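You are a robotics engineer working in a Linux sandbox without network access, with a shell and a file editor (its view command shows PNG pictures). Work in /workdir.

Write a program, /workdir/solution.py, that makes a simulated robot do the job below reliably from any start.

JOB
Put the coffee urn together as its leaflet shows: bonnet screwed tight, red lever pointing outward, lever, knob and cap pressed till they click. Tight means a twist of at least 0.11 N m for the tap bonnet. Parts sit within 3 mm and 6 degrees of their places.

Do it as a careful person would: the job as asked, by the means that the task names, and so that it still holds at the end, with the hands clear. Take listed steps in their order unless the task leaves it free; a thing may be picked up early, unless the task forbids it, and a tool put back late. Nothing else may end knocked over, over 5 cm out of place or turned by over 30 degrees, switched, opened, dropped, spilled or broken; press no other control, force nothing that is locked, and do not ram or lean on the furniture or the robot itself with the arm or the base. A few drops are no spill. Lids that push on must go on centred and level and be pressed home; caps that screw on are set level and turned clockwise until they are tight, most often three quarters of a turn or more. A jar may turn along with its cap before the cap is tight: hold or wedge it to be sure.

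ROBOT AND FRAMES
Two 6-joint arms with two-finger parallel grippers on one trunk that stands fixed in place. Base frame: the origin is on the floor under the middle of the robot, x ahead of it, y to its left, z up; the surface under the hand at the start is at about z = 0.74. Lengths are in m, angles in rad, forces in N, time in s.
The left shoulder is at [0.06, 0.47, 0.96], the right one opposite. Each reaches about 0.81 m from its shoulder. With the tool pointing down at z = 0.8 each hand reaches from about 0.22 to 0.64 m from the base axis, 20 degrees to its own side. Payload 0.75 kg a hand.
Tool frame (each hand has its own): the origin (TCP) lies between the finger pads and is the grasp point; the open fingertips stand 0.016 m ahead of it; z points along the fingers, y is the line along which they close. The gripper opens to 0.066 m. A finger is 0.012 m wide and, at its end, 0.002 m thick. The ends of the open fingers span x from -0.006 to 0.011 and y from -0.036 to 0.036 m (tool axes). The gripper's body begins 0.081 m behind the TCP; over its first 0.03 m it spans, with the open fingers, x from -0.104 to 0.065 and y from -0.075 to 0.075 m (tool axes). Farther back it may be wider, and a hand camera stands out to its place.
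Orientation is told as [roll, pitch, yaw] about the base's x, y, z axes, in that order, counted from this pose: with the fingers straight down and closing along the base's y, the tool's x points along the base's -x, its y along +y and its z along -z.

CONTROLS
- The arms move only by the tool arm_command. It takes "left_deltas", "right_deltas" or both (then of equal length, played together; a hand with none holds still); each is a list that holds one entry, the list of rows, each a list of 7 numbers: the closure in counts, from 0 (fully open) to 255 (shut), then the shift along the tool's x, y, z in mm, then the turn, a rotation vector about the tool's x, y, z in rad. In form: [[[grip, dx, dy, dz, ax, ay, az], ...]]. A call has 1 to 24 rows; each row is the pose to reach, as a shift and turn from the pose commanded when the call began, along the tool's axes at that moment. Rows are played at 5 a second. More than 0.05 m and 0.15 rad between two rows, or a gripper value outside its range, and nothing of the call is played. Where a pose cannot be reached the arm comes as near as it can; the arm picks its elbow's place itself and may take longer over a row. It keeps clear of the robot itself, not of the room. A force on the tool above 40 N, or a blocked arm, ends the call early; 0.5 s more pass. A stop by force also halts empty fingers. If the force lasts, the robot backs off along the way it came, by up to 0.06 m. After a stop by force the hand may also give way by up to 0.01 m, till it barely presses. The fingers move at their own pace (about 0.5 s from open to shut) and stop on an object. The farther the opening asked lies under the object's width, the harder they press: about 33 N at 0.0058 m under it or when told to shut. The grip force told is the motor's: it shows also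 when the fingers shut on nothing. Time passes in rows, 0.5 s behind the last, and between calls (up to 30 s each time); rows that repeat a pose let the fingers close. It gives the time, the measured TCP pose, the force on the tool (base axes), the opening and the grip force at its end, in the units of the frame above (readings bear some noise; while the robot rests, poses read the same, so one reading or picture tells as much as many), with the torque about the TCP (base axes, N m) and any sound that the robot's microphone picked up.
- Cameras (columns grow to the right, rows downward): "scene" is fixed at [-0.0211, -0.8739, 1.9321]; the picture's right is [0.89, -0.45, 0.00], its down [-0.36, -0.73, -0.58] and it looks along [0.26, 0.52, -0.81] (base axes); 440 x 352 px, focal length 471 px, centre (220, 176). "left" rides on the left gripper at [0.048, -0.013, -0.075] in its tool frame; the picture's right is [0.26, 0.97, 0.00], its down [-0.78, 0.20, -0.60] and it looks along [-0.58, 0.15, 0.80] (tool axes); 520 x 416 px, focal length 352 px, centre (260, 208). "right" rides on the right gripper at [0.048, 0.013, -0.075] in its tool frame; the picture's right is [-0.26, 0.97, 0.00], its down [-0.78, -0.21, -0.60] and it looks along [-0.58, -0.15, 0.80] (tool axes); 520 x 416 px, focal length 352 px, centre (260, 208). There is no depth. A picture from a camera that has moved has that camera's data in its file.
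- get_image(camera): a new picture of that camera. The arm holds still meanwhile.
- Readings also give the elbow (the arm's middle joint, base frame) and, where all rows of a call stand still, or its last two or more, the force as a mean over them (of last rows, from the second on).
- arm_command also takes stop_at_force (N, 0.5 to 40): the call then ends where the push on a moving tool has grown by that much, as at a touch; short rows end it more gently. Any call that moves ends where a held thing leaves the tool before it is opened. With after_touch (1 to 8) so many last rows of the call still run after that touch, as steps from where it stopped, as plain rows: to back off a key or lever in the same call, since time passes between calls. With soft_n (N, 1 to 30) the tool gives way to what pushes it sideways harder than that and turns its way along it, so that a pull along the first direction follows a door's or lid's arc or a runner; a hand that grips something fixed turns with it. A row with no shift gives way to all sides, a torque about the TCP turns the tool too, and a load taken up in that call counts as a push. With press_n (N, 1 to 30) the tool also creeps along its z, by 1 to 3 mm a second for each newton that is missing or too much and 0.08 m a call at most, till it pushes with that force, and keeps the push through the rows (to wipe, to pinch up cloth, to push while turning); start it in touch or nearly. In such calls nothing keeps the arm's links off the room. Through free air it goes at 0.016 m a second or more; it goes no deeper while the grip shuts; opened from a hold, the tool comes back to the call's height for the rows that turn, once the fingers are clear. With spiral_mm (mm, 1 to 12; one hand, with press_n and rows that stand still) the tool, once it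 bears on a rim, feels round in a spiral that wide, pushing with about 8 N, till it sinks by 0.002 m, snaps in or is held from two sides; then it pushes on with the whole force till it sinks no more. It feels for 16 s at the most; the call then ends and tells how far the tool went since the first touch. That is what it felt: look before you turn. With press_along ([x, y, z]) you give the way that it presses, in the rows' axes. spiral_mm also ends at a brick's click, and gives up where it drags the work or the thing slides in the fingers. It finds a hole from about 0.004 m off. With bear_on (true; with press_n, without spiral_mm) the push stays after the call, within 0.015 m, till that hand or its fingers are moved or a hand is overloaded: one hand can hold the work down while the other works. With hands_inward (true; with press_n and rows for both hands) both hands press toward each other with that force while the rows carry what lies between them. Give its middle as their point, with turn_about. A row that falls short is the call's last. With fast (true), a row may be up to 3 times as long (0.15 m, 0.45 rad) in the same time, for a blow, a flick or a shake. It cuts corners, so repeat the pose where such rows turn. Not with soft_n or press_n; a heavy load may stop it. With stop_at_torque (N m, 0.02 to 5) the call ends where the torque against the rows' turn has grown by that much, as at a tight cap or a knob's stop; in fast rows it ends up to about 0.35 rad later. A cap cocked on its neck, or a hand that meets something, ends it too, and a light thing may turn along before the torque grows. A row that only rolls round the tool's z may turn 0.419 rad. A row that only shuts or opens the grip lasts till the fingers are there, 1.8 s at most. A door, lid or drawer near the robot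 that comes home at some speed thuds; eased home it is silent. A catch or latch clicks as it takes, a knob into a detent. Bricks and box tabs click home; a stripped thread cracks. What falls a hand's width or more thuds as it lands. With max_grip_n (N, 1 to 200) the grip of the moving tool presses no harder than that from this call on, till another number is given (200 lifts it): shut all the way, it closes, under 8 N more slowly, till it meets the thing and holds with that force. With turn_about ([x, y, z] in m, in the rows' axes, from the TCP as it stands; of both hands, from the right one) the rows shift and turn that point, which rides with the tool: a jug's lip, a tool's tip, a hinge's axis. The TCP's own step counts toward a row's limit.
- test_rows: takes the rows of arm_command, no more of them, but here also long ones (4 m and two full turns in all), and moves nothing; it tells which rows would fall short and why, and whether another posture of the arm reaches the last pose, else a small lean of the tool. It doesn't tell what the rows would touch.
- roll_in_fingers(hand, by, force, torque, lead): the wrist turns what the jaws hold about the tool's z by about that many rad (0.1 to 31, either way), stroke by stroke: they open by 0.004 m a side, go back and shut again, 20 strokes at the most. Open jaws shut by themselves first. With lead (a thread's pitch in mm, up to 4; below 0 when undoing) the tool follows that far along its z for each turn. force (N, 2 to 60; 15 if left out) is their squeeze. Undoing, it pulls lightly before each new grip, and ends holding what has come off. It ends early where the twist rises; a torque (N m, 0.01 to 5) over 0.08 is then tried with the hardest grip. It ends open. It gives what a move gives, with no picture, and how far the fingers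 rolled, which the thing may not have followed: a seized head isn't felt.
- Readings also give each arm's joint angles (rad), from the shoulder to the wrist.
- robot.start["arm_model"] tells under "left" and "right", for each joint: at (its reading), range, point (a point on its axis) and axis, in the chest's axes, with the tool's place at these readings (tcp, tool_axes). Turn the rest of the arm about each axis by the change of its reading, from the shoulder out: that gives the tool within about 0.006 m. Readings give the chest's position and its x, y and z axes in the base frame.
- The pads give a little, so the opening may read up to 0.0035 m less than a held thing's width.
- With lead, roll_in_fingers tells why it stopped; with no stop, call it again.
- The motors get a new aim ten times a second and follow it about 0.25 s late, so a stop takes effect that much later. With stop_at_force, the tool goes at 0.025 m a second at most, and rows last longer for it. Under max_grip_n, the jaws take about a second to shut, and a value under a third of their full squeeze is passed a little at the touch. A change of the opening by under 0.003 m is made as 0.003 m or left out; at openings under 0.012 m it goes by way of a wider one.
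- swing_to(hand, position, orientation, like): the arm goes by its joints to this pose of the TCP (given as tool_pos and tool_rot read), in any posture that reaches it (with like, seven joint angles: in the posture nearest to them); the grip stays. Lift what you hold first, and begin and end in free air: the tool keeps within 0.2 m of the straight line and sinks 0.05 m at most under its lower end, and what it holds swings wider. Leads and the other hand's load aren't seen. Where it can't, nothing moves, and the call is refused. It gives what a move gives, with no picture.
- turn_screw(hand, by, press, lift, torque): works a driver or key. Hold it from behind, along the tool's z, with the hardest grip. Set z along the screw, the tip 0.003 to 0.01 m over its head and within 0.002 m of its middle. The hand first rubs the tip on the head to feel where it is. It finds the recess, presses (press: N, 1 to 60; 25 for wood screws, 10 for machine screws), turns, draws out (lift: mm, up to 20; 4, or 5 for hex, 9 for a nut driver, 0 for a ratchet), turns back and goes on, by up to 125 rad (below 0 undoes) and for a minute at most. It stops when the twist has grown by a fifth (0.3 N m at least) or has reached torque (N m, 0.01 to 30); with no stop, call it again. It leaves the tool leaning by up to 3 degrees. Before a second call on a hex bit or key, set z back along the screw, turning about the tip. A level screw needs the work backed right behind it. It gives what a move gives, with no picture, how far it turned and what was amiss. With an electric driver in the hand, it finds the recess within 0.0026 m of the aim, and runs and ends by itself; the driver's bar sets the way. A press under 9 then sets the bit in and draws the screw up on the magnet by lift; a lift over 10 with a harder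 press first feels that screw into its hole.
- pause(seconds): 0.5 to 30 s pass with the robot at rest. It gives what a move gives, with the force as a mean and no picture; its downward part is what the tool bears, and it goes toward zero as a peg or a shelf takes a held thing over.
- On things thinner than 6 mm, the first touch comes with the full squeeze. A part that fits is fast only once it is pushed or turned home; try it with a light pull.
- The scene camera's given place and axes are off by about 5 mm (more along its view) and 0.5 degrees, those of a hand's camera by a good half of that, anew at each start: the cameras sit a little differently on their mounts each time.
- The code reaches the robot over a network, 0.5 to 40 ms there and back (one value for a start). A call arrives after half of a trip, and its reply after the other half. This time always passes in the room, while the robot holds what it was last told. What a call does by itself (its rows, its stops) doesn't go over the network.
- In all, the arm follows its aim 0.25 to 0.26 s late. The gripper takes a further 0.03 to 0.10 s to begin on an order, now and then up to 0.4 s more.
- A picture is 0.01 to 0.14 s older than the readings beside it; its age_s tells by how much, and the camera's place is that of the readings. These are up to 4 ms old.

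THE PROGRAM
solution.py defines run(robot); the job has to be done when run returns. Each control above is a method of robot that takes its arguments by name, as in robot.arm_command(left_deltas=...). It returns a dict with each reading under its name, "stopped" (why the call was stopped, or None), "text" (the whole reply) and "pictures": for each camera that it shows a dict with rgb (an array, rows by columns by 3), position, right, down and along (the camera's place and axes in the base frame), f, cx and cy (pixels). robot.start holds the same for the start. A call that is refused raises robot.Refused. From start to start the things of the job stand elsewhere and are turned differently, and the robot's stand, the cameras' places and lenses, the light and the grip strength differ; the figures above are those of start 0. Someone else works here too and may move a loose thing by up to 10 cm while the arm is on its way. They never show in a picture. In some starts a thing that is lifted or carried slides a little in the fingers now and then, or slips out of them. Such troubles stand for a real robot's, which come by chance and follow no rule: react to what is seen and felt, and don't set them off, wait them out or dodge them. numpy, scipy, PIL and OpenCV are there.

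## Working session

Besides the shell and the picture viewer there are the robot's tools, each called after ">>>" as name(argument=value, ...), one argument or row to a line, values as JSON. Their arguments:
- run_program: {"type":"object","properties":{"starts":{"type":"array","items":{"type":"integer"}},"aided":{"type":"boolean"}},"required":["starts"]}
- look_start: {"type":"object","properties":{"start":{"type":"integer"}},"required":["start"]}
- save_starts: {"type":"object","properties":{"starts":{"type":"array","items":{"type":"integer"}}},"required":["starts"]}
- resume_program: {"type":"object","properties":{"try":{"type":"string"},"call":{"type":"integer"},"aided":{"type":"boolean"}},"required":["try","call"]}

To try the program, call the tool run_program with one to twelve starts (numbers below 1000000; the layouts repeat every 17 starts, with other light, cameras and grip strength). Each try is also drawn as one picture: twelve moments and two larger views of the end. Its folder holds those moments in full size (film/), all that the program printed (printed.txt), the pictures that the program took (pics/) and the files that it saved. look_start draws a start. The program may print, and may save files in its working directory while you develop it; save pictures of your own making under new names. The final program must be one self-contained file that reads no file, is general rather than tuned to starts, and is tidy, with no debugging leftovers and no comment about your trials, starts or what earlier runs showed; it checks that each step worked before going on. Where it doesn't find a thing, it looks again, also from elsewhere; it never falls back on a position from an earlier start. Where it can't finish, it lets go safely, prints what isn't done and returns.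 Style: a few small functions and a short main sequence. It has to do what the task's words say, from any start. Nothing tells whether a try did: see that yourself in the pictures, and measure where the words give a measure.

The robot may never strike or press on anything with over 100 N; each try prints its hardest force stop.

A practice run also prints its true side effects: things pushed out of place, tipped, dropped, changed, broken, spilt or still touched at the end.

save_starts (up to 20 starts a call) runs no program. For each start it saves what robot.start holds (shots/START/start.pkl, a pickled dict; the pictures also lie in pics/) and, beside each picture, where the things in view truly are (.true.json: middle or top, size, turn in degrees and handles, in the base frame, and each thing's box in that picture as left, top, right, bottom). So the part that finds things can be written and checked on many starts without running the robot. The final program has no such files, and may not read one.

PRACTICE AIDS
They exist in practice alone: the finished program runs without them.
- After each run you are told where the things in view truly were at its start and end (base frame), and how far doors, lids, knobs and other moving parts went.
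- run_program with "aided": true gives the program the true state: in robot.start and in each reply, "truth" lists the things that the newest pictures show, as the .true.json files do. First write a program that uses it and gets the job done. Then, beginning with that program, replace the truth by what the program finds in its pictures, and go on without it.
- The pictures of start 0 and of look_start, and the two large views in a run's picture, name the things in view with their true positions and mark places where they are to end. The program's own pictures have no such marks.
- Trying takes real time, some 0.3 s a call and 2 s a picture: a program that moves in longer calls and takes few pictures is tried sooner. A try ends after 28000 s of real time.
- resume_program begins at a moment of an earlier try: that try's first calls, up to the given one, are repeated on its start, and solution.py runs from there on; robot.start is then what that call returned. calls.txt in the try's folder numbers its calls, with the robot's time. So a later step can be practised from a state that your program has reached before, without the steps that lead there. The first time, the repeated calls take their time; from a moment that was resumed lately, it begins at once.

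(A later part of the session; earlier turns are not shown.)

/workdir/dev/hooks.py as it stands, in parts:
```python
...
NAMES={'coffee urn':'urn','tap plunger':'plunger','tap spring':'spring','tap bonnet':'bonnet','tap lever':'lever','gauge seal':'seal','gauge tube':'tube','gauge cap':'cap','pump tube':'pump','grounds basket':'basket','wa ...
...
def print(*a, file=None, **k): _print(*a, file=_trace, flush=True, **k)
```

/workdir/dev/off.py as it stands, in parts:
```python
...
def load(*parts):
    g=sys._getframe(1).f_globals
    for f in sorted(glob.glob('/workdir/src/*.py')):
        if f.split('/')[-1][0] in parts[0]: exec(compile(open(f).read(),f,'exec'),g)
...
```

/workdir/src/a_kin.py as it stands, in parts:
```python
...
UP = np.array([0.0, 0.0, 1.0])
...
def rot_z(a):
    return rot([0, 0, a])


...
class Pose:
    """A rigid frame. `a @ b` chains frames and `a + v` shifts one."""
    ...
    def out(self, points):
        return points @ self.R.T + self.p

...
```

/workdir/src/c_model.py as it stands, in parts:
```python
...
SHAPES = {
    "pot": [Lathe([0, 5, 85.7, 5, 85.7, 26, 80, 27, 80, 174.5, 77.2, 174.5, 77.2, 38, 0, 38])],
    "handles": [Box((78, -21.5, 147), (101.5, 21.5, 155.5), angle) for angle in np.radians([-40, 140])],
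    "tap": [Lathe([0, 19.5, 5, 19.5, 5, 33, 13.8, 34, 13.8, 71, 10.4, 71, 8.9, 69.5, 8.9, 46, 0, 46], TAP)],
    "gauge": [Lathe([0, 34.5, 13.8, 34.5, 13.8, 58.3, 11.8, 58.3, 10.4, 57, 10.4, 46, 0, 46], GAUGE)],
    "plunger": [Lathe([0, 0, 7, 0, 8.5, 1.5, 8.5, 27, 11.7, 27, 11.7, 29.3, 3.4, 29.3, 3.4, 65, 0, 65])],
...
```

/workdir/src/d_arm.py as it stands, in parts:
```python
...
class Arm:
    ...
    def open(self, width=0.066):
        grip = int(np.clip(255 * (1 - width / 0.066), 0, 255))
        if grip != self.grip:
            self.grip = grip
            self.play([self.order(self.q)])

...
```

View /workdir/view/a.png

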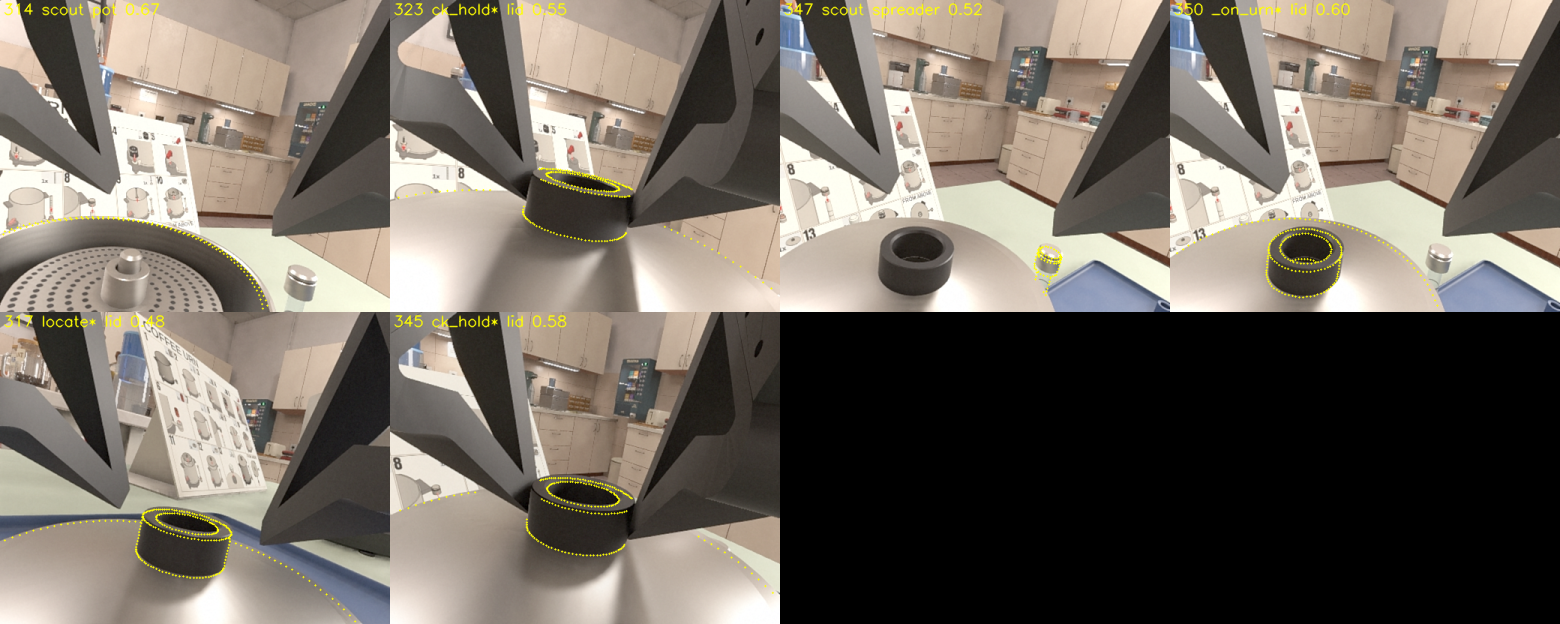

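```bash
cd /workdir/dev; cat > t26.py <<'EOF'
from rl import *
import rl
np.set_printoptions(precision=1,suppress=True,linewidth=200,floatmode='fixed')
def true_pose(t):
    n=t['name'];R=rot_z(np.radians(t['yaw']-90));p=np.r_[t['centre'][:2],t['foot_top_z'][0]]
    if n=='coffee urn': p=p+R@[-.027,-.026,0]
    return Pose(p,R)
for name in sys.argv[1:]:
    L=pickle.load(open(glob.glob(f'/workdir/runs/{name}*')[0]+'/log.pkl','rb'));F=L['fits'];last={};out=[];done=set()
    for i,f in enumerate(F):
        d=L['views'][f['view']];T={NAMES.get(t['name'],t['name']):t for t in d['truth'] or []};last.update(T);a=f['after']
        if f['tag']=='scout' and 'urn' in last:
            e=(a['pose'][0]-true_pose(last['urn']).p)*1000
            if len(a['pieces'])>3: whole=e
            else: site=(e,whole,list(a['pieces']))
        if f['tag']=='check_hold*' and a['name'] in T and a['name'] in('pump','basket','spreader','lid','knob') and F[min(i+1,len(F)-1)]['view']!=f['view']:
            c=Pose(*a['pose']).out(UP*SHAPES[a['name']][0].top/2);e=(c-T[a['name']]['centre'])*1000
            k=(a['name'],tuple(site[0]))
            if sum(x==k for x in out)==1: print(name[-2:],a['name'],d['arm'][0],'whole',site[1],'site',site[0],'hold',e,'diff',e-site[0],'diffwhole',e-site[1])
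            out.append(k)
EOF
python3 t26.py 020_start51 020_start52 020_start59 020_start49 018_start38
```

```text
51 pump r whole [-4.6  3.0  1.7] site [-4.8  2.8  1.9] hold [-3.0  2.7  3.0] diff [ 1.8 -0.1  1.1] diffwhole [ 1.6 -0.3  1.3]
51 basket r whole [-4.3  3.2  1.1] site [-5.2  2.2  3.3] hold [-4.5  1.3  2.9] diff [ 0.7 -0.9 -0.4] diffwhole [-0.3 -1.9  1.8]
51 spreader l whole [0.5 2.4 3.8] site [0.6 2.4 4.3] hold [1.8 2.1 4.9] diff [ 1.2 -0.3  0.7] diffwhole [ 1.3 -0.2  1.1]
51 lid l whole [0.1 1.4 4.2] site [1.9 1.9 2.7] hold [-0.1  2.3  5.3] diff [-2.0  0.4  2.6] diffwhole [-0.2  0.9  1.1]
51 lid l whole [1.9 2.2 2.9] site [0.3 2.5 2.1] hold [2.1 2.2 3.4] diff [ 1.7 -0.3  1.3] diffwhole [0.1 0.0 0.4]
51 lid l whole [ 4.7 -3.2  0.5] site [ 4.7 -3.2  0.5] hold [1.4 1.5 3.0] diff [-3.3  4.7  2.5] diffwhole [-3.3  4.7  2.5]
51 lid l whole [2.0 0.5 4.3] site [-0.2  1.3  3.8] hold [2.1 1.5 3.7] diff [ 2.3  0.2 -0.0] diffwhole [ 0.1  1.0 -0.5]
52 pump r whole [-7.4  2.8  1.8] site [-7.3  2.7  1.8] hold [-5.8  2.5  2.8] diff [ 1.5 -0.3  1.0] diffwhole [ 1.6 -0.3  1.0]
52 basket r whole [-7.5  3.3  1.3] site [-8.3  3.0  2.6] hold [-7.1  1.6  3.2] diff [ 1.2 -1.4  0.6] diffwhole [ 0.4 -1.6  1.9]
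52 spreader l whole [-2.7 -0.1  1.7] site [-3.2  0.3  2.2] hold [-1.2 -1.1  1.4] diff [ 2.0 -1.4 -0.9] diffwhole [ 1.5 -1.0 -0.3]
52 lid l whole [-3.8 -0.0  1.9] site [-1.8 -1.9  0.4] hold [-3.5 -0.2  2.6] diff [-1.7  1.7  2.2] diffwhole [ 0.4 -0.1  0.6]
59 pump r whole [-0.1 -0.9 -0.5] site [-0.3 -1.0 -0.3] hold [-2.6 -1.7  1.2] diff [-2.3 -0.6  1.5] diffwhole [-2.6 -0.7  1.6]
59 pump l whole [-2.6 -0.7  3.6] site [-2.0 -1.0  3.2] hold [-0.4 -1.1  3.9] diff [ 1.7 -0.1  0.6] diffwhole [ 2.3 -0.4  0.2]
59 basket r whole [-0.2 -0.6 -0.2] site [-1.2 -1.5  1.2] hold [-0.9 -0.2  0.2] diff [ 0.3  1.3 -1.0] diffwhole [-0.7  0.4  0.5]
59 spreader l whole [-1.7 -2.1  3.5] site [-2.2 -2.0  4.5] hold [-0.9 -0.1  4.1] diff [ 1.3  1.8 -0.4] diffwhole [0.8 2.0 0.5]
59 lid l whole [-0.9 -2.1  3.0] site [-1.4 -0.6  2.9] hold [-1.5 -0.5  3.6] diff [-0.1  0.1  0.8] diffwhole [-0.5  1.5  0.7]
49 pump r whole [-0.5  1.9  1.3] site [-0.8  1.6  1.6] hold [-0.4  0.6  2.3] diff [ 0.5 -1.0  0.7] diffwhole [ 0.1 -1.2  0.9]
49 basket r whole [0.1 2.4 0.8] site [-1.7  1.9  2.8] hold [-1.5  0.4  1.6] diff [ 0.2 -1.5 -1.2] diffwhole [-1.6 -2.0  0.9]
49 spreader l whole [-0.7  0.1  0.8] site [-0.7  0.2  1.2] hold [-1.3 -0.4  0.6] diff [-0.6 -0.6 -0.6] diffwhole [-0.6 -0.4 -0.3]
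49 lid l whole [ 0.5 -0.9  0.6] site [ 1.1 -0.3 -0.4] hold [-1.3 -0.9  1.3] diff [-2.5 -0.6  1.7] diffwhole [-1.8  0.0  0.7]
49 lid l whole [ 2.8 -6.5 -3.3] site [ 2.8 -6.5 -3.3] hold [-0.2 -0.8 -0.8] diff [-3.0  5.7  2.5] diffwhole [-3.0  5.7  2.5]
38 pump r whole [ 4.0 -3.9 -0.1] site [ 3.6 -4.1  0.0] hold [ 4.3 -2.5  1.6] diff [0.7 1.6 1.6] diffwhole [0.3 1.4 1.7]
38 basket r whole [ 6.3 -3.7  0.2] site [ 5.0 -4.3  1.8] hold [ 4.1 -2.0  1.6] diff [-0.9  2.3 -0.2] diffwhole [-2.2  1.6  1.5]
38 spreader l whole [ 3.5 -3.2  0.4] site [ 2.2 -2.5  2.0] hold [1.2 0.8 1.3] diff [-1.0  3.3 -0.8] diffwhole [-2.3  4.0  0.9]
38 lid l whole [ 3.1 -2.2  0.6] site [ 2.8 -0.9  0.3] hold [ 1.7 -0.4  0.1] diff [-1.1  0.5 -0.2] diffwhole [-1.4  1.8 -0.5]
```

```bash
cd /workdir/runs; grep -v "  fit" 020_start59/trace.txt | sed -n '/== bonnet/,/== lever/p' | grep -v "follow\|expect bonnet\| grip w3" | cut -c1-170 | head -50; grep -v "  fit" 020_start59/trace.txt | sed -n '/== pump/,/== basket/p' | cut -c1-170 | head -50
```

```text
== bonnet t170/219 00:55:04
 route right c2.0 tilt 40 None
  expect urn v39 0.63
  hold err [-0.9 -0.6  1.4] lean 0/1 w36.5
  hold err [-1.2 -0.4  1.6] lean 1/0 w36.5
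 lowered r left [0.1 0.6 4.5] F [0.3 1.2 0.2]
 engaged h70.5 lat [0.0 0.7]
  TEXT 577.4 stopped in row 11 (right hand): the held thing left the tool; the commanded pose is now the measured one ['stopped in row 11 (right hand): the held thing lef
bonnet: the bonnet slipped out of the fingers
  MOVED urn v69->v70 [-7.0 10.0  0.0] to [491.0  26.0 827.0] tilt 0
  MOVED plunger v69->v70 [ 3.0 24.0  0.0] to [405.0  92.0 819.0] tilt 0
  MOVED spring v69->v70 [ 2.0 25.0  0.0] to [405.0  93.0 824.0] tilt 0
  MOVED bonnet v69->v70 [ 3.0 24.0  0.0] to [405.0  92.0 821.0] tilt 0
STOCK t602/617 01:03:46 missing [] ["bonnet off 453 fallen True {'name': 'tap bonnet', 'centre': [0.405, 0.092, 0.821], 'size': [0.038, 0.038, 0.034], 'yaw': -26.0, 'tilt
== bonnet t602/617 01:03:46
  expect urn v86 0.60
 INSPECT bonnet True 0.21 d[-0.3  0.3 -0.5] lean 0.9 yaw -0 fast False TRUE v86 d[-0.6  0.7  0.2] tilt 0 yaw 88 urn [526.0  39.0] -114.0 0
  expect urn v88 0.62
 INSPECT bonnet True 0.44 d[0.6 0.7 0.0] lean 2.6 yaw 0 fast False TRUE v88 d[-0.6  0.7  0.2] tilt 0 yaw 88 urn [526.0  39.0] -114.0 0
 AGAIN
  TEXT 697.6 stopped in row 10 (right hand): the held thing left the tool; the commanded pose is now the measured one ['stopped in row 10 (right hand): the held thing lef
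bonnet: the bonnet slipped out of the fingers
STOCK t722/736 01:06:14 missing [] ["bonnet off 386 fallen True {'name': 'tap bonnet', 'centre': [0.401, 0.089, 0.821], 'size': [0.038, 0.038, 0.034], 'yaw': -24.0, 'tilt
== bonnet t722/736 01:06:14
  expect urn v107 0.61
 INSPECT bonnet True 0.48 d[0.9 1.0 0.1] lean 2.9 yaw -0 fast False TRUE v107 d[-0.8  0.6  0.2] tilt 0 yaw 88 urn [524.0  40.0] -112.0 0
  expect urn v109 0.61
 INSPECT bonnet True 0.20 d[-0.3  0.1 -0.5] lean 0.9 yaw -0 fast False TRUE v109 d[-0.8  0.6  0.2] tilt 0 yaw 88 urn [524.0  40.0] -112.0 0
 AGAIN
  TEXT 794.0 stopped in row 10 (right hand): the held thing left the tool; the commanded pose is now the measured one ['stopped in row 10 (right hand): the held thing lef
bonnet: the bonnet slipped out of the fingers
STOCK t818/833 01:08:16 missing [] ["bonnet off 226 fallen True {'name': 'tap bonnet', 'centre': [0.401, 0.093, 0.821], 'size': [0.038, 0.038, 0.034], 'yaw': -26.0, 'tilt
== bonnet t818/833 01:08:16
  expect urn v127 0.61
 INSPECT bonnet True 0.55 d[1.2 1.1 0.5] lean 3.2 yaw -0 fast False TRUE v127 d[-0.6  0.7  0.2] tilt 0 yaw 88 urn [522.0  40.0] -114.0 0
  expect urn v129 0.61
 INSPECT bonnet True 0.43 d[0.9 0.6 0.2] lean 2.6 yaw -0 fast False TRUE v129 d[-0.6  0.7  0.2] tilt 0 yaw 88 urn [522.0  40.0] -114.0 0
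 AGAIN
  TEXT 896.8 stopped in row 11 (right hand): the held thing left the tool; the commanded pose is now the measured one ['stopped in row 11 (right hand): the held thing lef
bonnet: the bonnet slipped out of the fingers
STOCK t922/936 01:10:15 missing [] ["bonnet off 254 fallen True {'name': 'tap bonnet', 'centre': [0.4, 0.093, 0.821], 'size': [0.038, 0.038, 0.034], 'yaw': -26.0, 'tilt':
== bonnet t922/936 01:10:15
  expect urn v147 0.60
 INSPECT bonnet True 0.44 d[0.9 0.4 0.1] lean 2.6 yaw -0 fast False TRUE v147 d[-0.6  0.7  0.2] tilt 0 yaw 88 urn [521.0  40.0] -114.0 0
  expect urn v149 0.59
 INSPECT bonnet True 0.11 d[-0.1 -0.1 -0.2] lean 0.7 yaw -0 fast False TRUE v149 d[-0.6  0.7  0.2] tilt 0 yaw 88 urn [521.0  40.0] -114.0 0
 AGAIN
  TEXT 995.2 stopped in row 10 (right hand): the held thing left the tool; the commanded pose is now the measured one ['stopped in row 10 (right hand): the held thing lef
bonnet: the bonnet slipped out of the fingers
STOCK t1020/1035 01:12:11 missing [] ["bonnet off 384 fallen True {'name': 'tap bonnet', 'centre': [0.398, 0.095, 0.821], 'size': [0.038, 0.038, 0.034], 'yaw': -27.0, 'ti
== pump t1535/1439 01:22:53
 route right c2.0 tilt 50 None
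  expect urn v225 0.72
  expect pump v226 0.58
  expect pump v227 0.57
 grip w10.6 g32.2
  hold err [-1.4  0.8  1.2] lean 0/0 w10.8
  hold err [-2.6 -1.7  1.2] lean 4/0 w10.8
 lowered r left [ 0.1 -1.0 12.1] F [ 1.8  0.7 -0.6]
  hold err [-2.1 -2.2  0.8] lean 1/3 w10.8
 lowered r left [ 0.8  0.1 12.2] F [0.7 0.7 0.4]
 lowered r left [ 0.8 -0.1 13.2] F [ 2.7  3.7 -0.6]
 lowered r left [ 1.1  0.2 12.1] F [ 0.5 -2.0  0.0]
 lowered r left [ 0.9  1.3 12.1] F [-1.0 -1.5  0.6]
 lowered r left [-0.8  1.5 12.0] F [ 1.1  1.6 -0.3]
 lowered r left [ 0.1  1.5 12.5] F [-1.1 -2.7 -1.7]
 lowered r left [ 0.9 -0.5 12.4] F [ 0.6  0.3 -1.6]
pump: the pump does not go in
  hold err [ 1.7 -1.2 -0.2] lean 1/5 w10.6
 lowered r left [-0.2  0.3  5.4] F [1.5 0.7 0.1]
STOCK t1701/1716 01:26:35 missing [] ["pump off 462 fallen True {'name': 'pump tube', 'centre': [0.254, -0.017, 0.813], 'size': [0.05, 0.05, 0.146], 'yaw': 13.0, 'tilt': 
== pump t1701/1716 01:26:35
pump: there is no way to take the pump
STOCK t1762/1778 01:28:00 missing [] []
== pump t1762/1778 01:28:00
 route left c0.7 tilt 30 None
  expect urn v263 0.61
  expect pump v264 0.64
  expect pump v265 0.45
 grip w10.8 g33.0
  hold err [-1.2  0.0  3.5] lean 1/1 w10.8
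  hold err [-0.2 -1.2  3.7] lean 0/0 w10.8
 lowered l left [ 0.9 -1.6  4.8] F [ 3.4 -2.3  1.2]
 engaged h38.9 lat [ 1.8 -2.9]
  push l 2 left [ 0.6 -1.3  4.8] F [-1.2  1.5  5.9] w10.8
  push l 5 left [ 0.5 -1.3  4.9] F [ 3.0 -3.1  9.6] w10.6
  push l 5 left [ 0.6 -1.5  4.9] F [ 3.0 -2.8  9.1] w10.6
  expect urn v270 0.60
  expect pump v270 0.66
 INSPECT pump True 0.68 d[0.1 0.3 2.0] lean 0.0 yaw -0 fast False TRUE v270 d[-0.6  0.8  0.1] tilt 0 yaw 108 urn [514.0  40.0] -112.0 0
== basket t1762/1853 01:29:28
```

```bash
cd /workdir/dev; cat mv.py | head -20; python3 mv.py 020_start59 545 580 | cut -c1-170 | tail -32;  python3 mv.py 020_start59 655 700 | cut -c1-170 | tail -32; grep -h "screwed" ../runs/020*/trace.txt ../runs/019*/trace.txt; grep  "follow h" ../runs/020_start59/trace.txt | cut -c1-100 | sed -n '17,40p'
```

```text
from rl import *
r=Run(sys.argv[1]);t0,t1=float(sys.argv[2]),float(sys.argv[3])
np.set_printoptions(precision=1,suppress=True,linewidth=200,floatmode='fixed')
for m in r.L['moves']:
    if t0<m['t']<t1:
        a=r.arm(m['arm']);p=a.pose_at(m['q']);tip=p.out(FINGERTIP);aim=a.pose_at(m['aims'][-1]).out(FINGERTIP)
        print(f"{m['t']:.1f} {m['arm'][0]} n{len(m['aims'])} tip",tip*1000,'aim-',(aim-tip)*1000,f"w{m['w']*1000:.1f} g{m['g']:.0f} F",np.array(m['F']),m['held'] or '')
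545.6 r n4 tip [402.2  68.9 822.8] aim- [ 4.6  5.7 18.7] w52.6 g0 F [-0.1 -1.7 -1.3] 
547.0 r n4 tip [403.3  69.0 822.9] aim- [ 3.8  5.7 18.7] w52.6 g0 F [ 1.0  1.5 -0.4] 
548.3 r n4 tip [403.2  69.9 824.0] aim- [ 3.7  4.5 17.4] w36.2 g19 F [ 2.6  2.5 -0.4] 
551.1 r n11 tip [401.0  67.2 819.5] aim- [-2.7  1.8 -1.1] w36.5 g18 F [-1.9 -6.4  7.5] bonnet
552.0 r n2 tip [400.9  67.2 819.4] aim- [ 3.3  5.1 19.7] w36.5 g18 F [ 3.4 11.3  1.6] bonnet
553.3 r n1 tip [400.4  67.0 817.8] aim- [ 3.7  5.3 21.3] w52.3 g0 F [ 0.9  2.9 -0.8] 
556.2 r n11 tip [405.6  69.3 824.8] aim- [ 2.2  5.6 25.3] w52.3 g0 F [ 4.4  7.9 -2.8] 
557.7 r n4 tip [402.8  68.7 824.4] aim- [ 2.7  4.7 17.2] w52.3 g0 F [ 0.7  0.2 -1.3] 
559.1 r n4 tip [402.9  67.2 823.4] aim- [ 2.3  6.0 17.8] w52.3 g0 F [-1.3 -0.4 -0.6] 
560.4 r n4 tip [401.8  68.9 824.1] aim- [ 3.1  4.5 17.1] w52.3 g0 F [-1.1  0.5 -0.8] 
561.8 r n4 tip [402.3  68.7 824.4] aim- [ 2.6  5.4 17.6] w36.2 g19 F [-1.5 -1.2  0.1] 
564.7 r n11 tip [395.8  67.2 820.2] aim- [ 0.5  0.3 -2.3] w35.5 g19 F [-5.0 -8.8  8.4] bonnet
565.6 r n2 tip [395.6  67.2 820.2] aim- [ 2.9  5.1 18.8] w35.5 g19 F [ 0.4  3.5 -0.6] bonnet
566.9 r n1 tip [395.3  67.5 820.2] aim- [ 3.0  4.8 18.8] w52.6 g0 F [ 1.7  6.5 -1.1] 
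569.6 r n11 tip [402.8  67.5 823.8] aim- [ 2.7  5.8 25.6] w52.6 g0 F [ 4.1  6.8 -3.2] 
571.1 r n4 tip [401.5  66.7 821.0] aim- [ 3.7  7.1 20.0] w52.6 g0 F [ 0.0  0.5 -0.2] 
572.5 r n4 tip [402.2  67.9 822.9] aim- [ 3.1  6.3 18.7] w52.6 g0 F [ 1.3  2.9 -0.8] 
573.8 r n4 tip [402.1  68.3 823.1] aim- [ 3.3  5.4 18.1] w36.2 g18 F [-0.5  0.5  0.3] 
577.4 r n11 tip [379.8  70.3 804.1] aim- [16.0 -2.0 13.4] w0.0 g26 F [-0.5 -2.0  0.3] bonnet
578.5 r n1 tip [380.6  69.9 803.5] aim- [ 1.2  6.1 18.8] w52.3 g0 F [1.4 5.1 1.2] 
656.6 r n7 tip [391.9  51.8 908.4] aim- [-0.4  4.7 15.4] w66.0 g0 F [-1.3 -1.0 -1.3] 
661.0 r n1 tip [392.0  51.4 908.9] aim- [ 1.3  3.3 16.3] w54.0 g0 F [-0.2 -0.7 -0.4] 
663.8 r n7 tip [405.9  90.0 821.9] aim- [ 1.4  6.2 20.8] w54.0 g0 F [-1.2 -3.5 -1.0] 
665.2 r n4 tip [406.4  91.1 823.9] aim- [ 0.8  5.5 19.2] w54.0 g0 F [ 0.2  0.3 -1.9] 
666.5 r n4 tip [404.5  91.0 823.3] aim- [ 2.3  5.6 19.6] w54.0 g0 F [-1.9 -5.4 -0.2] 
667.8 r n4 tip [404.3  91.5 823.6] aim- [ 2.1  5.0 19.2] w36.2 g18 F [ 0.7 -0.4  0.5] 
670.6 r n11 tip [399.2  88.5 820.9] aim- [-5.3  2.0 -4.8] w36.2 g18 F [ 1.2 -2.0  6.8] bonnet
671.5 r n2 tip [399.2  88.7 820.9] aim- [ 1.8  4.7 19.9] w36.2 g17 F [ 3.5 12.0  0.8] bonnet
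672.8 r n1 tip [398.2  86.7 814.8] aim- [ 2.8  6.9 26.1] w53.3 g0 F [ 1.2  4.5 -1.6] 
675.5 r n11 tip [403.8  92.7 824.2] aim- [ 3.4  5.7 27.5] w53.3 g0 F [ 4.1  8.4 -3.3] 
677.0 r n4 tip [402.3  91.6 823.4] aim- [ 3.4  5.2 19.3] w53.3 g0 F [-1.2 -3.8 -1.1] 
678.4 r n4 tip [402.5  91.8 823.9] aim- [ 3.4  4.9 18.8] w53.3 g0 F [ 0.4 -1.9  0.6] 
679.7 r n4 tip [403.9  91.5 824.0] aim- [ 1.3  5.5 18.9] w36.5 g19 F [ 0.9  3.2 -0.4] 
682.6 r n11 tip [402.5  86.9 819.4] aim- [-8.5  4.7 -3.6] w36.5 g18 F [ 1.3 -4.2  5.7] bonnet
683.6 r n2 tip [402.4  86.9 819.3] aim- [ 2.2  4.8 19.6] w36.5 g18 F [ 5.8 15.8  0.2] bonnet
684.3 r n1 tip [400.0  84.5 810.4] aim- [ 4.6  7.3 28.3] w52.6 g0 F [ 4.5 14.1 -3.2] 
687.0 r n11 tip [403.0  89.3 824.7] aim- [ 3.7  7.6 26.9] w52.6 g0 F [ 3.6  8.3 -3.1] 
688.5 r n4 tip [398.5  86.4 824.3] aim- [ 5.0  7.2 18.0] w52.6 g0 F [ 1.5  2.2 -1.3] 
689.9 r n4 tip [399.3  86.7 823.7] aim- [ 4.5  7.0 18.0] w52.6 g0 F [ 2.1  3.9 -0.6] 
691.2 r n4 tip [397.8  85.4 819.0] aim- [ 5.7  7.9 21.1] w52.6 g0 F [-0.1  1.3 -0.7] 
692.6 r n4 tip [399.8  85.2 820.1] aim- [ 3.8  8.1 20.1] w52.6 g0 F [0.7 1.4 0.0] 
693.9 r n4 tip [399.1  85.7 819.2] aim- [ 3.3  4.6 17.3] w36.0 g18 F [2.1 6.4 0.9] 
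697.6 r n11 tip [379.5  86.0 797.8] aim- [11.8  2.6 16.3] w0.0 g25 F [-1.9 -9.3  0.1] bonnet
698.7 r n1 tip [379.9  87.3 800.1] aim- [ 1.1  3.4 14.8] w52.8 g0 F [2.4 6.0 0.1] 
 screwed h60.8 [  5   2  -4  -2   0   2   1  -1  -4  -4  -1  -4   5  -3   1   1  -2   0  -5  -2  13  10   3  -7 -15  18  -9   4  13   4  15  16] True
 screwed h61.8 [  0  -1   1  -1   1   1   0  -2   1  -1  -2  -3  -6  -5  -4  -5  -3  -1 -11  -3  12  15] True
 screwed h60.1 [-2  2 -1  1  1  4  0 -5  0  4  3  2  3  1  3 -1  4  3  6  3 -3 28 28] True
 screwed h59.7 [-15  -8 -10  -4   2  -5  -6 -12  -4  -6  -6  -6  -7 -11  -3  -1  -5  -7  -5  -4   5   2  11  -3  11  -1   2  11   0  -2   8 -21  12  17] True
 screwed h60.1 [ 2 -1  0 -4 -5 -1 -4 -4 -7  6  0 -1 -3 -1  0 -3 -1  1 -5 -3  2 23 25] True
  follow h65.3 at [402.8  69.0] TRUE v61 d[-0.5 -0.6  1.2] tilt 0 yaw -5
  follow h65.0 at [403.0  68.7] TRUE v62 d[-0.5 -0.6  1.2] tilt 0 yaw -1
  follow h64.6 at [402.4  68.0] TRUE v63 d[-1.7  0.1  1.2] tilt 0 yaw -1
  follow h64.3 at [402.2  67.8] TRUE v64 d[-0.8  0.4  0.2] tilt 0 yaw 15
  follow h63.9 at [401.7  66.6] TRUE v65 d[-0.8  0.4  0.2] tilt 0 yaw 10
  follow h63.6 at [402.3  67.0] TRUE v66 d[-0.3 -1.2  0.2] tilt 0 yaw 87
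  follow h63.5 at [402.2  67.3] TRUE v67 d[0.2 0.6 0.2] tilt 0 yaw 88 ur
  follow h64.2 at [400.6  66.0] TRUE v68 d[0.2 0.6 0.2] tilt 0 yaw 88 ur
  follow h64.1 at [400.9  66.5] TRUE v69 d[0.2 0.6 0.2] tilt 0 yaw 88 ur
  follow h63.0 at [402.0  90.2] TRUE v89 d[-0.8  0.6  0.2] tilt 0 yaw 88
  follow h63.8 at [399.2  87.2] TRUE v90 d[-0.7  0.0  0.2] tilt 0 yaw 88
  follow h64.2 at [398.8  87.0] TRUE v110 d[-0.8  0.6  0.2] tilt 0 yaw 8
  follow h64.5 at [398.5  91.1] TRUE v130 d[-0.6  0.7  0.2] tilt 0 yaw 8
  follow h63.9 at [396.3  89.7] TRUE v150 d[-0.9  1.1  0.2] tilt 0 yaw 8
  follow h63.6 at [393.0  90.0] TRUE v170 d[-0.8  0.6  0.2] tilt 0 yaw 8
  follow h64.1 at [391.2  87.6] TRUE v171 d[-0.8  0.6  0.2] tilt 0 yaw 8
  follow h64.2 at [390.7  87.7] TRUE v172 d[-0.8  0.6  0.2] tilt 0 yaw 8
```

```bash
cd /workdir/dev; grep "check_hold.*pump" ../runs/020_start*/trace.txt | cut -c12-120; grep -h -A12 "== pump" ../runs/020_start{49,51,52}/trace.txt >/dev/null; for s in 49 51 52; do grep -v "  fit" ../runs/020_start$s/trace.txt | sed -n '/== pump/,/== lid/p' | grep "lowered\|INSPECT\|AGAIN" | cut -c1-130; done
```

```text
_start49/trace.txt:  fit286 v123 check_hold* pump q0.51 d [-0.6 -0.8  0.6 -0.2  0.4 -0.1]
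_start49/trace.txt:  fit287 v123 check_hold* pump q0.50 d [-4.3 -3.4  0.7 -1.3  1.8 -0.4]
_start49/trace.txt:  fit288 v124 check_hold* pump q0.47 d [ 0.1  0.2  1.9  0.0 -0.0  0.0]
_start49/trace.txt:  fit289 v124 check_hold* pump q0.48 d [ 2.0  1.5  2.1  0.4 -0.6  0.0]
_start51/trace.txt:  fit250 v114 check_hold* pump q0.69 d [ 0.6  1.0  0.2  0.5 -0.1  0.1]
_start51/trace.txt:  fit251 v114 check_hold* pump q0.69 d [ 0.9  1.1  0.2  0.5 -0.2  0.1]
_start51/trace.txt:  fit252 v115 check_hold* pump q0.65 d [-0.1  0.1  0.1  0.1  0.0 -0.0]
_start51/trace.txt:  fit253 v115 check_hold* pump q0.65 d [-0.0  0.2  0.3  0.2 -0.1  0.0]
_start51/trace.txt:  fit271 v118 check_hold* pump q0.54 d [ 2.1  0.1  1.5  0.2 -0.5 -0.1]
_start51/trace.txt:  fit272 v118 check_hold* pump q0.57 d [ 2.1  0.1  2.6  0.5 -0.9 -0.4]
_start52/trace.txt:  fit224 v110 check_hold* pump q0.59 d [-0.4 -0.0  1.0 -0.3  0.3  0.1]
_start52/trace.txt:  fit225 v110 check_hold* pump q0.61 d [-1.1 -0.4  0.6 -0.6  1.1  0.2]
_start52/trace.txt:  fit226 v111 check_hold* pump q0.51 d [-0.6 -0.4 -0.0 -0.2  0.3  0.1]
_start52/trace.txt:  fit227 v111 check_hold* pump q0.51 d [ 1.2  0.6 -0.5 -0.1  0.3  0.0]
_start59/trace.txt:  fit528 v229 check_hold* pump q0.61 d [ 0.4 -0.5  0.3  0.1  0.0 -0.0]
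_start59/trace.txt:  fit529 v229 check_hold* pump q0.61 d [ 0.6 -0.4  0.3  0.2 -0.1 -0.0]
_start59/trace.txt:  fit530 v230 check_hold* pump q0.46 d [-0.3 -0.3 -0.0 -0.1  0.2 -0.0]
_start59/trace.txt:  fit531 v230 check_hold* pump q0.52 d [-6.1 -4.6 -0.1 -2.2  2.8 -0.2]
_start59/trace.txt:  fit532 v231 check_hold* pump q0.49 d [-0.4 -0.1  0.0 -0.1  0.2 -0.1]
_start59/trace.txt:  fit533 v231 check_hold* pump q0.49 d [-1.6 -1.0  0.0 -0.4  0.6 -0.1]
_start59/trace.txt:  fit534 v232 check_hold* pump q0.61 d [-0.6  0.1  0.2  0.1  0.3  0.1]
_start59/trace.txt:  fit535 v232 check_hold* pump q0.60 d [-8.5  5.6  0.5  1.4  2.7  0.6]
_start59/trace.txt:  fit566 v267 check_hold* pump q0.62 d [-0.5  0.5  1.8  0.1  0.4  0.3]
_start59/trace.txt:  fit567 v267 check_hold* pump q0.62 d [-0.4  0.3  2.3 -0.2  0.1  0.1]
_start59/trace.txt:  fit568 v268 check_hold* pump q0.62 d [ 0.3 -0.4  0.3 -0.2 -0.2  0.0]
_start59/trace.txt:  fit569 v268 check_hold* pump q0.62 d [ 0.4 -0.5  0.5 -0.4 -0.3  0.0]
 lowered r left [-0.2  0.2  8.8] F [ 1.5  1.8 -1.0]
 INSPECT pump True 0.63 d[ 0.3 -1.8 -0.3] lean 1.3 yaw 0 fast False TRUE v126 d[-0.5 -1.1  0.1] tilt 0 yaw 87 urn [575.0   4.0] -9
 lowered r left [-0.1 -0.7 -1.7] F [-1.7 -1.1 -2.6]
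 INSPECT basket True 0.27 d[-0.0 -0.0  0.8] lean 0.6 yaw -0 fast False TRUE v135 d[-0.5 -1.1  0.3] tilt 0 yaw -45 urn [575.0   4.0
 lowered l left [ 0.8 -1.4  8.8] F [ 4.3 -3.1  0.0]
 INSPECT spreader True 0.40 d[0.1 0.0 1.2] lean 0.7 yaw 0 fast False TRUE v145 d[-0.6 -0.1 -0.5] tilt 0 yaw 26 urn [575.0   4.0] -
 lowered r left [-0.1  0.1  4.6] F [ 0.1  1.3 -0.5]
 INSPECT pump True 1.35 d[ 1.1 -2.6 -2.9] lean 1.1 yaw 0 fast False TRUE v117 d[0.6 0.1 0.1] tilt 0 yaw -151 urn [522.0 -55.0] -96
 AGAIN
 lowered r left [1.4 0.1 2.8] F [ 1.2 -0.3  1.0]
 INSPECT pump True 0.08 d[-0.0 -0.0 -0.3] lean 0.2 yaw -0 fast False TRUE v120 d[0.6 0.1 0.1] tilt 0 yaw -152 urn [522.0 -55.0] -9
 lowered r left [-0.1 -0.7 71.9] F [-7.8 -6.3 -2.0]
 lowered r left [ 1.1  1.4 49.2] F [5.7 4.4 1.2]
 INSPECT basket True 0.36 d[-0.0  0.4  1.0] lean 0.4 yaw -0 fast False TRUE v130 d[0.5 1.1 0.3] tilt 0 yaw 94 urn [522.0 -55.0] -9
 lowered l left [ 1.6 -1.1  3.7] F [ 3.0 -3.8  0.3]
 INSPECT spreader True 0.25 d[-0.3 -0.6  0.2] lean 0.9 yaw 0 fast False TRUE v140 d[-0.4 -0.0 -0.5] tilt 0 yaw 72 urn [522.0 -55.0
 lowered r left [0.3 0.7 5.1] F [-4.7 -2.9 -2.5]
 INSPECT pump True 0.35 d[ 0.0 -0.1  1.0] lean 0.2 yaw 0 fast False TRUE v113 d[ 0.3 -0.4  0.1] tilt 0 yaw -6 urn [569.0 -56.0] -9
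 lowered r left [-0.6 -0.4  0.9] F [-2.2 -1.8 -3.0]
 INSPECT basket True 0.09 d[ 0.2 -0.2  0.1] lean 0.4 yaw -0 fast False TRUE v122 d[ 0.3 -0.4  0.3] tilt 0 yaw -106 urn [569.0 -56.
 lowered l left [-0.1 -0.1  0.6] F [ 0.4  0.0 -1.3]
 INSPECT spreader True 0.21 d[ 0.1 -0.5 -0.4] lean 0.6 yaw 0 fast False TRUE v132 d[ 1.4 -1.4 -0.5] tilt 0 yaw 14 urn [569.0 -56.0
```

```bash
cd /workdir/dev; python3 rl.py 020_start59 F529 F530 F531 F525
```

```text
(no output)
```

View /workdir/view/a.png

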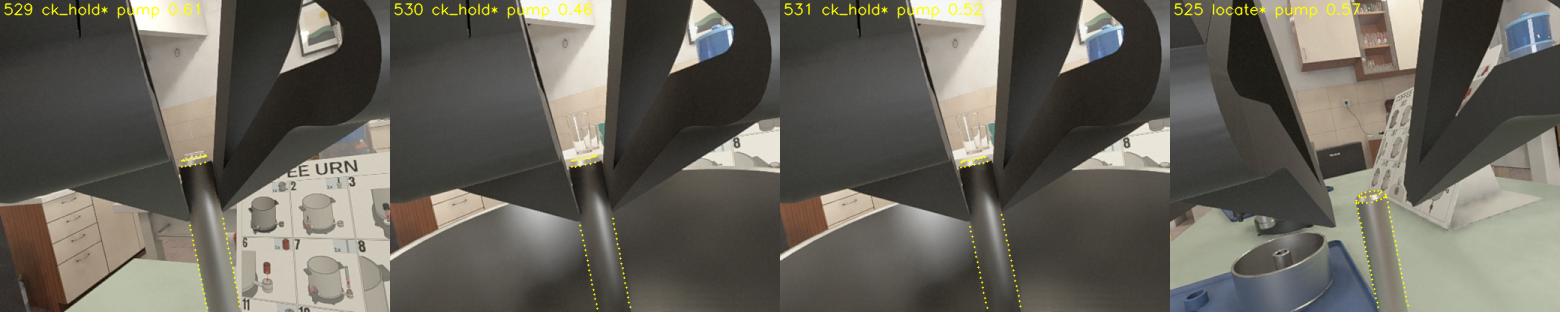

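```bash
cd /workdir/runs; grep -v "  fit" 020_start49/trace.txt | sed -n '/== lid/,$p' | cut -c1-150 | grep -v "lowered\|expect\|hold err"| head -30; for s in 49 51 52 59; do echo "-- $s"; grep -v "  fit" 020_start$s/trace.txt | sed -n '1,/== pump/p' | grep "INSPECT\|AGAIN\|TAMP\|MOVED\|^[a-z]" | cut -c1-135 | grep -v bonnet; done
```

```text
== lid t1131/1195 01:16:40
 route left c1.2 tilt 40 None
 grip w39.3 g32.9
 engaged h167.7 lat [-0.8 -2.3]
  push l 2 left [-0.9 -1.7  5.2] F [ 7.5 -7.4  8.8] w39.5
  push l 5 left [-1.7 -2.5  5.3] F [ 5.7 -4.9  5.8] w39.5
 INSPECT lid True 1.89 d[ 2.1 -4.7  2.4] lean 1.3 yaw 0 fast False TRUE v155 d[ 1.5 -0.8  1.3] tilt 0 yaw -90 urn [576.0   4.0] -98.0 0
 AGAIN
 grip w39.5 g32.9
lid: the lid does not go in
lid: the left arm was stopped: stopped (left hand): the force on the tool passed its limit at 41 N (the readings are from after the stop); the command
STOCK t1443/1459 01:24:30 missing [] []
== lid t1443/1459 01:24:30
 route left c1.2 tilt 40 None
 grip w39.5 g33.1
lid: the left arm was stopped: stopped (left hand): the force on the tool passed its limit at 40 N (the readings are from after the stop); the command
lid: the left arm has no clear way
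STOCK t1541/1557 01:26:32 missing [] []
== lid t1541/1557 01:26:32
 route left c1.2 tilt 40 None
 grip w39.3 g32.9
lid: the left arm has no clear way
STOCK t1636/1651 01:28:51 missing ['lid'] []
== lid t1636/1651 01:28:51
lid: the lid was not found
Not done: lid, knob.
END t1673/1674 01:29:05
-- 49
 INSPECT plunger True 0.46 d[ 0.4  0.5 -1.2] lean 0.4 yaw -0 fast False TRUE v24 d[-1.4 -0.1  0.5] tilt 0 yaw 92 urn [582.0   8.0] -103
 INSPECT spring True 0.16 d[0.1 0.3 0.4] lean 0.1 yaw -0 fast False TRUE v33 d[-0.7  1.1  0.3] tilt 0 yaw 40 urn [582.0   8.0] -103.0 0
 INSPECT lever True 0.50 d[ 0.1  0.5 -1.4] lean 0.0 yaw 1 fast True TRUE v83 d[-0.2 -0.3  0.1] tilt 0 yaw 4 urn [575.0   4.0] -98.0 0
 INSPECT seal True 0.68 d[ 0.1 -0.3 -2.0] lean 0.2 yaw 0 fast False TRUE v98 d[ 1.2 -0.6  0.8] tilt 2 yaw 172 urn [575.0   4.0] -98.0 0
 INSPECT tube True 0.17 d[ 0.4  0.1 -0.3] lean 0.8 yaw 0 fast False TRUE v107 d[ 1.2 -0.6 -0.0] tilt 1 yaw 92 urn [575.0   4.0] -98.0 0
 INSPECT cap True 0.18 d[ 0.4  0.3 -0.2] lean 0.3 yaw -0 fast True TRUE v117 d[ 1.2 -0.6 -0.5] tilt 0 yaw 85 urn [575.0   4.0] -98.0 0
-- 51
 INSPECT plunger True 0.19 d[ 0.4 -0.3 -0.3] lean 0.3 yaw -0 fast False TRUE v23 d[-0.9 -1.4  0.5] tilt 0 yaw -2 urn [524.0 -53.0] -97.
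 INSPECT spring True 0.94 d[-1.2 -1.2 -2.2] lean 1.2 yaw -0 fast False TRUE v32 d[-1.9 -1.5  0.3] tilt 0 yaw -94 urn [524.0 -53.0] -97.
 AGAIN
 INSPECT spring True 0.31 d[ 0.2 -0.3 -0.9] lean 0.2 yaw 0 fast False TRUE v35 d[-1.1  0.6  0.3] tilt 0 yaw -94 urn [524.0 -53.0] -97.0
 INSPECT lever True 0.31 d[ 0.3  0.5 -0.7] lean 0.2 yaw -0 fast True TRUE v79 d[0.2 1.6 0.1] tilt 0 yaw 2 urn [522.0 -55.0] -96.0 0
 INSPECT seal True 0.26 d[-0.5  0.3 -0.5] lean 0.5 yaw -0 fast False TRUE v90 d[-1.5  0.6  0.8] tilt 2 yaw 109 urn [522.0 -55.0] -96.0 
 INSPECT tube True 0.33 d[-0.0 -0.3  1.0] lean 0.4 yaw -0 fast False TRUE v99 d[-0.5  0.7 -0.0] tilt 0 yaw 56 urn [522.0 -55.0] -96.0 0
 INSPECT cap True 0.42 d[ 0.1  0.5 -1.2] lean 0.3 yaw -0 fast True TRUE v108 d[-1.5  0.6  0.5] tilt 0 yaw 129 urn [522.0 -55.0] -96.0 0
-- 52
 INSPECT plunger True 0.29 d[-0.1  0.4 -0.8] lean 0.1 yaw 0 fast False TRUE v23 d[-0.9 -0.7  0.5] tilt 0 yaw -2 urn [572.0 -55.0] -94.0
 INSPECT spring True 0.19 d[0.3 0.1 0.5] lean 0.0 yaw 0 fast False TRUE v32 d[0.0 0.3 0.3] tilt 0 yaw -44 urn [572.0 -55.0] -94.0 0
 INSPECT lever True 0.36 d[0.6 0.8 0.4] lean 0.5 yaw -0 fast False TRUE v72 d[ 0.6 -0.6  0.1] tilt 6 yaw 1 urn [569.0 -56.0] -93.0 0
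 TAMP
 INSPECT lever True 0.38 d[ 0.2  0.4 -1.1] lean 0.2 yaw 0 fast True TRUE v75 d[-0.4 -0.7  0.1] tilt 0 yaw -2 urn [569.0 -56.0] -93.0 0
 INSPECT seal True 0.30 d[-0.5  0.6 -0.4] lean 0.6 yaw 0 fast False TRUE v86 d[-0.2 -0.3  0.8] tilt 4 yaw -70 urn [569.0 -56.0] -93.0 0
 INSPECT tube True 0.21 d[ 0.1 -0.1 -0.6] lean 0.5 yaw -0 fast False TRUE v95 d[ 0.8 -0.2 -0.0] tilt 0 yaw 96 urn [569.0 -56.0] -93.0 0
 INSPECT cap True 0.29 d[0.0 0.7 0.5] lean 0.3 yaw -0 fast True TRUE v104 d[0.8 0.8 0.5] tilt 0 yaw 112 urn [569.0 -56.0] -93.0 0
-- 59
 INSPECT plunger True 0.22 d[-0.1 -0.5 -0.4] lean 0.2 yaw 0 fast False TRUE v23 d[-0.9  0.2  0.5] tilt 0 yaw -162 urn [536.0  36.0] -10
 INSPECT spring True 0.26 d[-0.0 -0.6  0.5] lean 0.2 yaw 0 fast False TRUE v36 d[-1.2  1.2  0.3] tilt 0 yaw -155 urn [536.0  36.0] -108
  MOVED urn v69->v70 [-7.0 10.0  0.0] to [491.0  26.0 827.0] tilt 0
  MOVED plunger v69->v70 [ 3.0 24.0  0.0] to [405.0  92.0 819.0] tilt 0
  MOVED spring v69->v70 [ 2.0 25.0  0.0] to [405.0  93.0 824.0] tilt 0
 AGAIN
 AGAIN
 AGAIN
 AGAIN
 AGAIN
  MOVED plunger v169->v170 [-5.0 -5.0  0.0] to [393.0  90.0 819.0] tilt 0
  MOVED spring v169->v170 [-4.0 -6.0  0.0] to [394.0  90.0 824.0] tilt 0
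 INSPECT lever True 0.14 d[ 0.1 -0.2 -0.4] lean 0.0 yaw -1 fast True TRUE v187 d[-0.3 -0.3  0.1] tilt 0 yaw -1 urn [514.0  40.0] -112.0
 INSPECT seal True 0.25 d[ 0.2  0.3 -0.7] lean 0.2 yaw -0 fast False TRUE v205 d[0.3 0.1 0.8] tilt 179 yaw 179 urn [514.0  40.0] -112.0
 INSPECT tube True 0.51 d[ 0.1  0.3 -1.5] lean 0.3 yaw 0 fast False TRUE v214 d[ 0.3  0.1 -0.0] tilt 0 yaw 60 urn [514.0  40.0] -112.0 
 INSPECT cap True 0.42 d[ 0.1  0.3 -1.2] lean 0.2 yaw 0 fast True TRUE v223 d[ 0.3  0.1 -0.5] tilt 0 yaw 57 urn [514.0  40.0] -112.0 0
```

```bash
cd /workdir/dev; python3 mv.py 020_start49 1370 1405 | cut -c1-130 | tail -12;  python3 mv.py 020_start49 1475 1520 | cut -c1-130 | tail -12; grep -n "stopped" ../runs/020_start49/calls.txt | cut -c1-260; grep -B3 -A1 "stopped" ../runs/020_start49/calls.txt | cut -c1-220
```

```text
1390.4 l n4 tip [585.6  -4.1 947.6] aim- [ 2.1 -1.9 24.7] w39.3 g33 F [-5.9  6.2 -3.9] lid
1391.9 l n4 tip [585.0  -4.2 945.4] aim- [ 2.9 -2.0 26.9] w39.3 g33 F [-1.6  1.5 -2.7] lid
1393.2 l n4 tip [585.7  -5.4 945.2] aim- [ 2.5 -0.9 27.5] w39.3 g33 F [ 5.6 -4.3 -0.5] lid
1394.5 l n4 tip [586.3  -4.9 947.5] aim- [ 2.0 -1.3 25.8] w39.3 g33 F [ 2.3 -2.2 -1.7] lid
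1395.8 l n4 tip [585.4  -4.4 942.8] aim- [ 2.0 -0.0 27.4] w39.3 g33 F [ 8.0 -6.9  0.3] lid
1397.2 l n4 tip [584.7  -4.5 941.8] aim- [ 2.6  0.4 28.5] w39.3 g32 F [10.0 -8.3  2.1] lid
1398.5 l n4 tip [584.8  -2.7 943.8] aim- [ 2.6 -1.0 26.8] w39.3 g33 F [ 5.9 -6.7 -0.1] lid
1399.8 l n4 tip [585.3  -3.2 941.7] aim- [ 2.2 -0.7 25.6] w39.3 g33 F [ 1.2 -0.7  0.1] lid
1401.1 l n4 tip [585.2  -3.5 941.8] aim- [ 2.3 -0.5 23.2] w39.3 g33 F [-4.7  4.2 -2.3] lid
1402.4 l n4 tip [585.1  -3.7 941.5] aim- [ 2.4 -0.3 23.6] w39.3 g33 F [ 3.8 -4.3  0.7] lid
1403.3 r n2 tip [ 272.4 -414.8 1063.5] aim- [ 3.6 -0.4  5.5] w66.0 g0 F [-2.8 -0.8 -2.6] 
1404.2 l n2 tip [584.2  -3.1 941.3] aim- [ 3.4 -1.4 26.6] w39.3 g33 F [-1.9  1.2 -2.5] lid
1502.7 l n2 tip [ 315.2 -112.0  851.6] aim- [ 1.8 -4.7 18.4] w39.5 g33 F [-1.2  3.1 -1.1] lid
1504.3 l n5 tip [ 314.5 -110.8  874.6] aim- [ 2.4 -5.0 25.3] w39.5 g34 F [ 1.3 -5.1 -3.5] lid
1505.7 r n2 tip [ 273.2 -416.1 1062.9] aim- [0.9 0.1 3.3] w66.0 g0 F [0.0 0.8 0.8] 
1506.6 l n2 tip [ 315.6 -110.9  874.5] aim- [ 0.6 -3.9 18.2] w39.5 g33 F [ 1.3 -3.4 -0.1] lid
1508.1 l n5 tip [ 314.9 -109.9  897.3] aim- [ 2.2 -4.2 25.4] w39.5 g33 F [-0.4  2.2 -2.5] lid
1511.7 l n5 tip [359.4  59.2 771.9] aim- [ 3.1 -5.3 14.1] w39.5 g33 F [ 1.3 -0.3 -2.9] lid
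1513.0 l n4 tip [359.6  60.6 772.3] aim- [ 3.0 -6.7 14.3] w39.5 g34 F [ 0.2  0.8 -2.9] lid
1514.3 l n4 tip [359.5  59.2 772.5] aim- [ 3.2 -5.6 14.6] w39.5 g33 F [-0.3 -1.2 -2.6] lid
1515.6 l n4 tip [359.5  60.4 773.0] aim- [ 3.2 -6.8 14.5] w39.5 g33 F [ 1.2 -0.3 -2.4] lid
1516.9 l n4 tip [359.6  59.5 770.9] aim- [ 3.3 -6.3 12.7] w39.5 g34 F [-1.8  4.3 -1.7] lid
1518.2 l n4 tip [360.2  58.8 769.5] aim- [ 2.6 -5.7 12.0] w39.5 g33 F [-1.3  2.7 -1.1] lid
1519.5 l n4 tip [360.1  58.7 768.5] aim- [ 2.8 -5.6 11.6] w39.5 g33 F [-1.7  3.0  1.1] lid
```

```bash
cd /workdir/runs/020_start49; ls . film | head -40; awk '{ for(i=1;i<=NF;i++) if ($i+0>1402 && $i+0<1425 && i>1 && i<6) {print; break} }' calls.txt | cut -c1-250 | head -20; awk '{ for(i=1;i<=NF;i++) if ($i+0>1485 && $i+0<1503 && i>1 && i<6) {print; break} }' calls.txt | cut -c1-250 | head -20
```

```text
.:
calls.txt
film
film.png
log.pkl
pics
printed.txt
solution.py
trace.txt

film:
00_0s.png
01_75s.png
02_108s.png
03_171s.png
04_267s.png
05_409s.png
06_564s.png
07_774s.png
08_954s.png
09_1175s.png
10_1372s.png
11_1674s.png
1039 1402.4 s arm_command
1040 1403.3 s arm_command
1041 1404.2 s arm_command
1042 1405.8 s arm_command
1043 1406.9 s swing_to
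1044 1407.8 s swing_to
1045 1408.8 s arm_command
1046 1409.7 s arm_command
1047 1411.2 s arm_command
1048 1412.4 s swing_to
1049 1413.7 s swing_to
1050 1414.7 s swing_to
1051 1414.7 s get_image
1052 1416.5 s arm_command
1053 1417.8 s arm_command
1054 1419.2 s arm_command
1055 1420.5 s arm_command
1056 1421.8 s arm_command
1057 1423.1 s arm_command
1058 1424.1 s arm_command
1097 1485.8 s arm_command
1098 1485.8 s get_image
1099 1488.4 s arm_command
1100 1489.5 s swing_to
1101 1491.2 s swing_to
1102 1491.2 s get_image
1103 1493.4 s arm_command
1104 1493.4 s get_image
1105 1495.1 s arm_command
1106 1496.4 s arm_command
1107 1497.7 s arm_command
1108 1499.4 s arm_command
1109 1500.9 s swing_to
1110 1501.8 s arm_command
1111 1502.7 s arm_command
```

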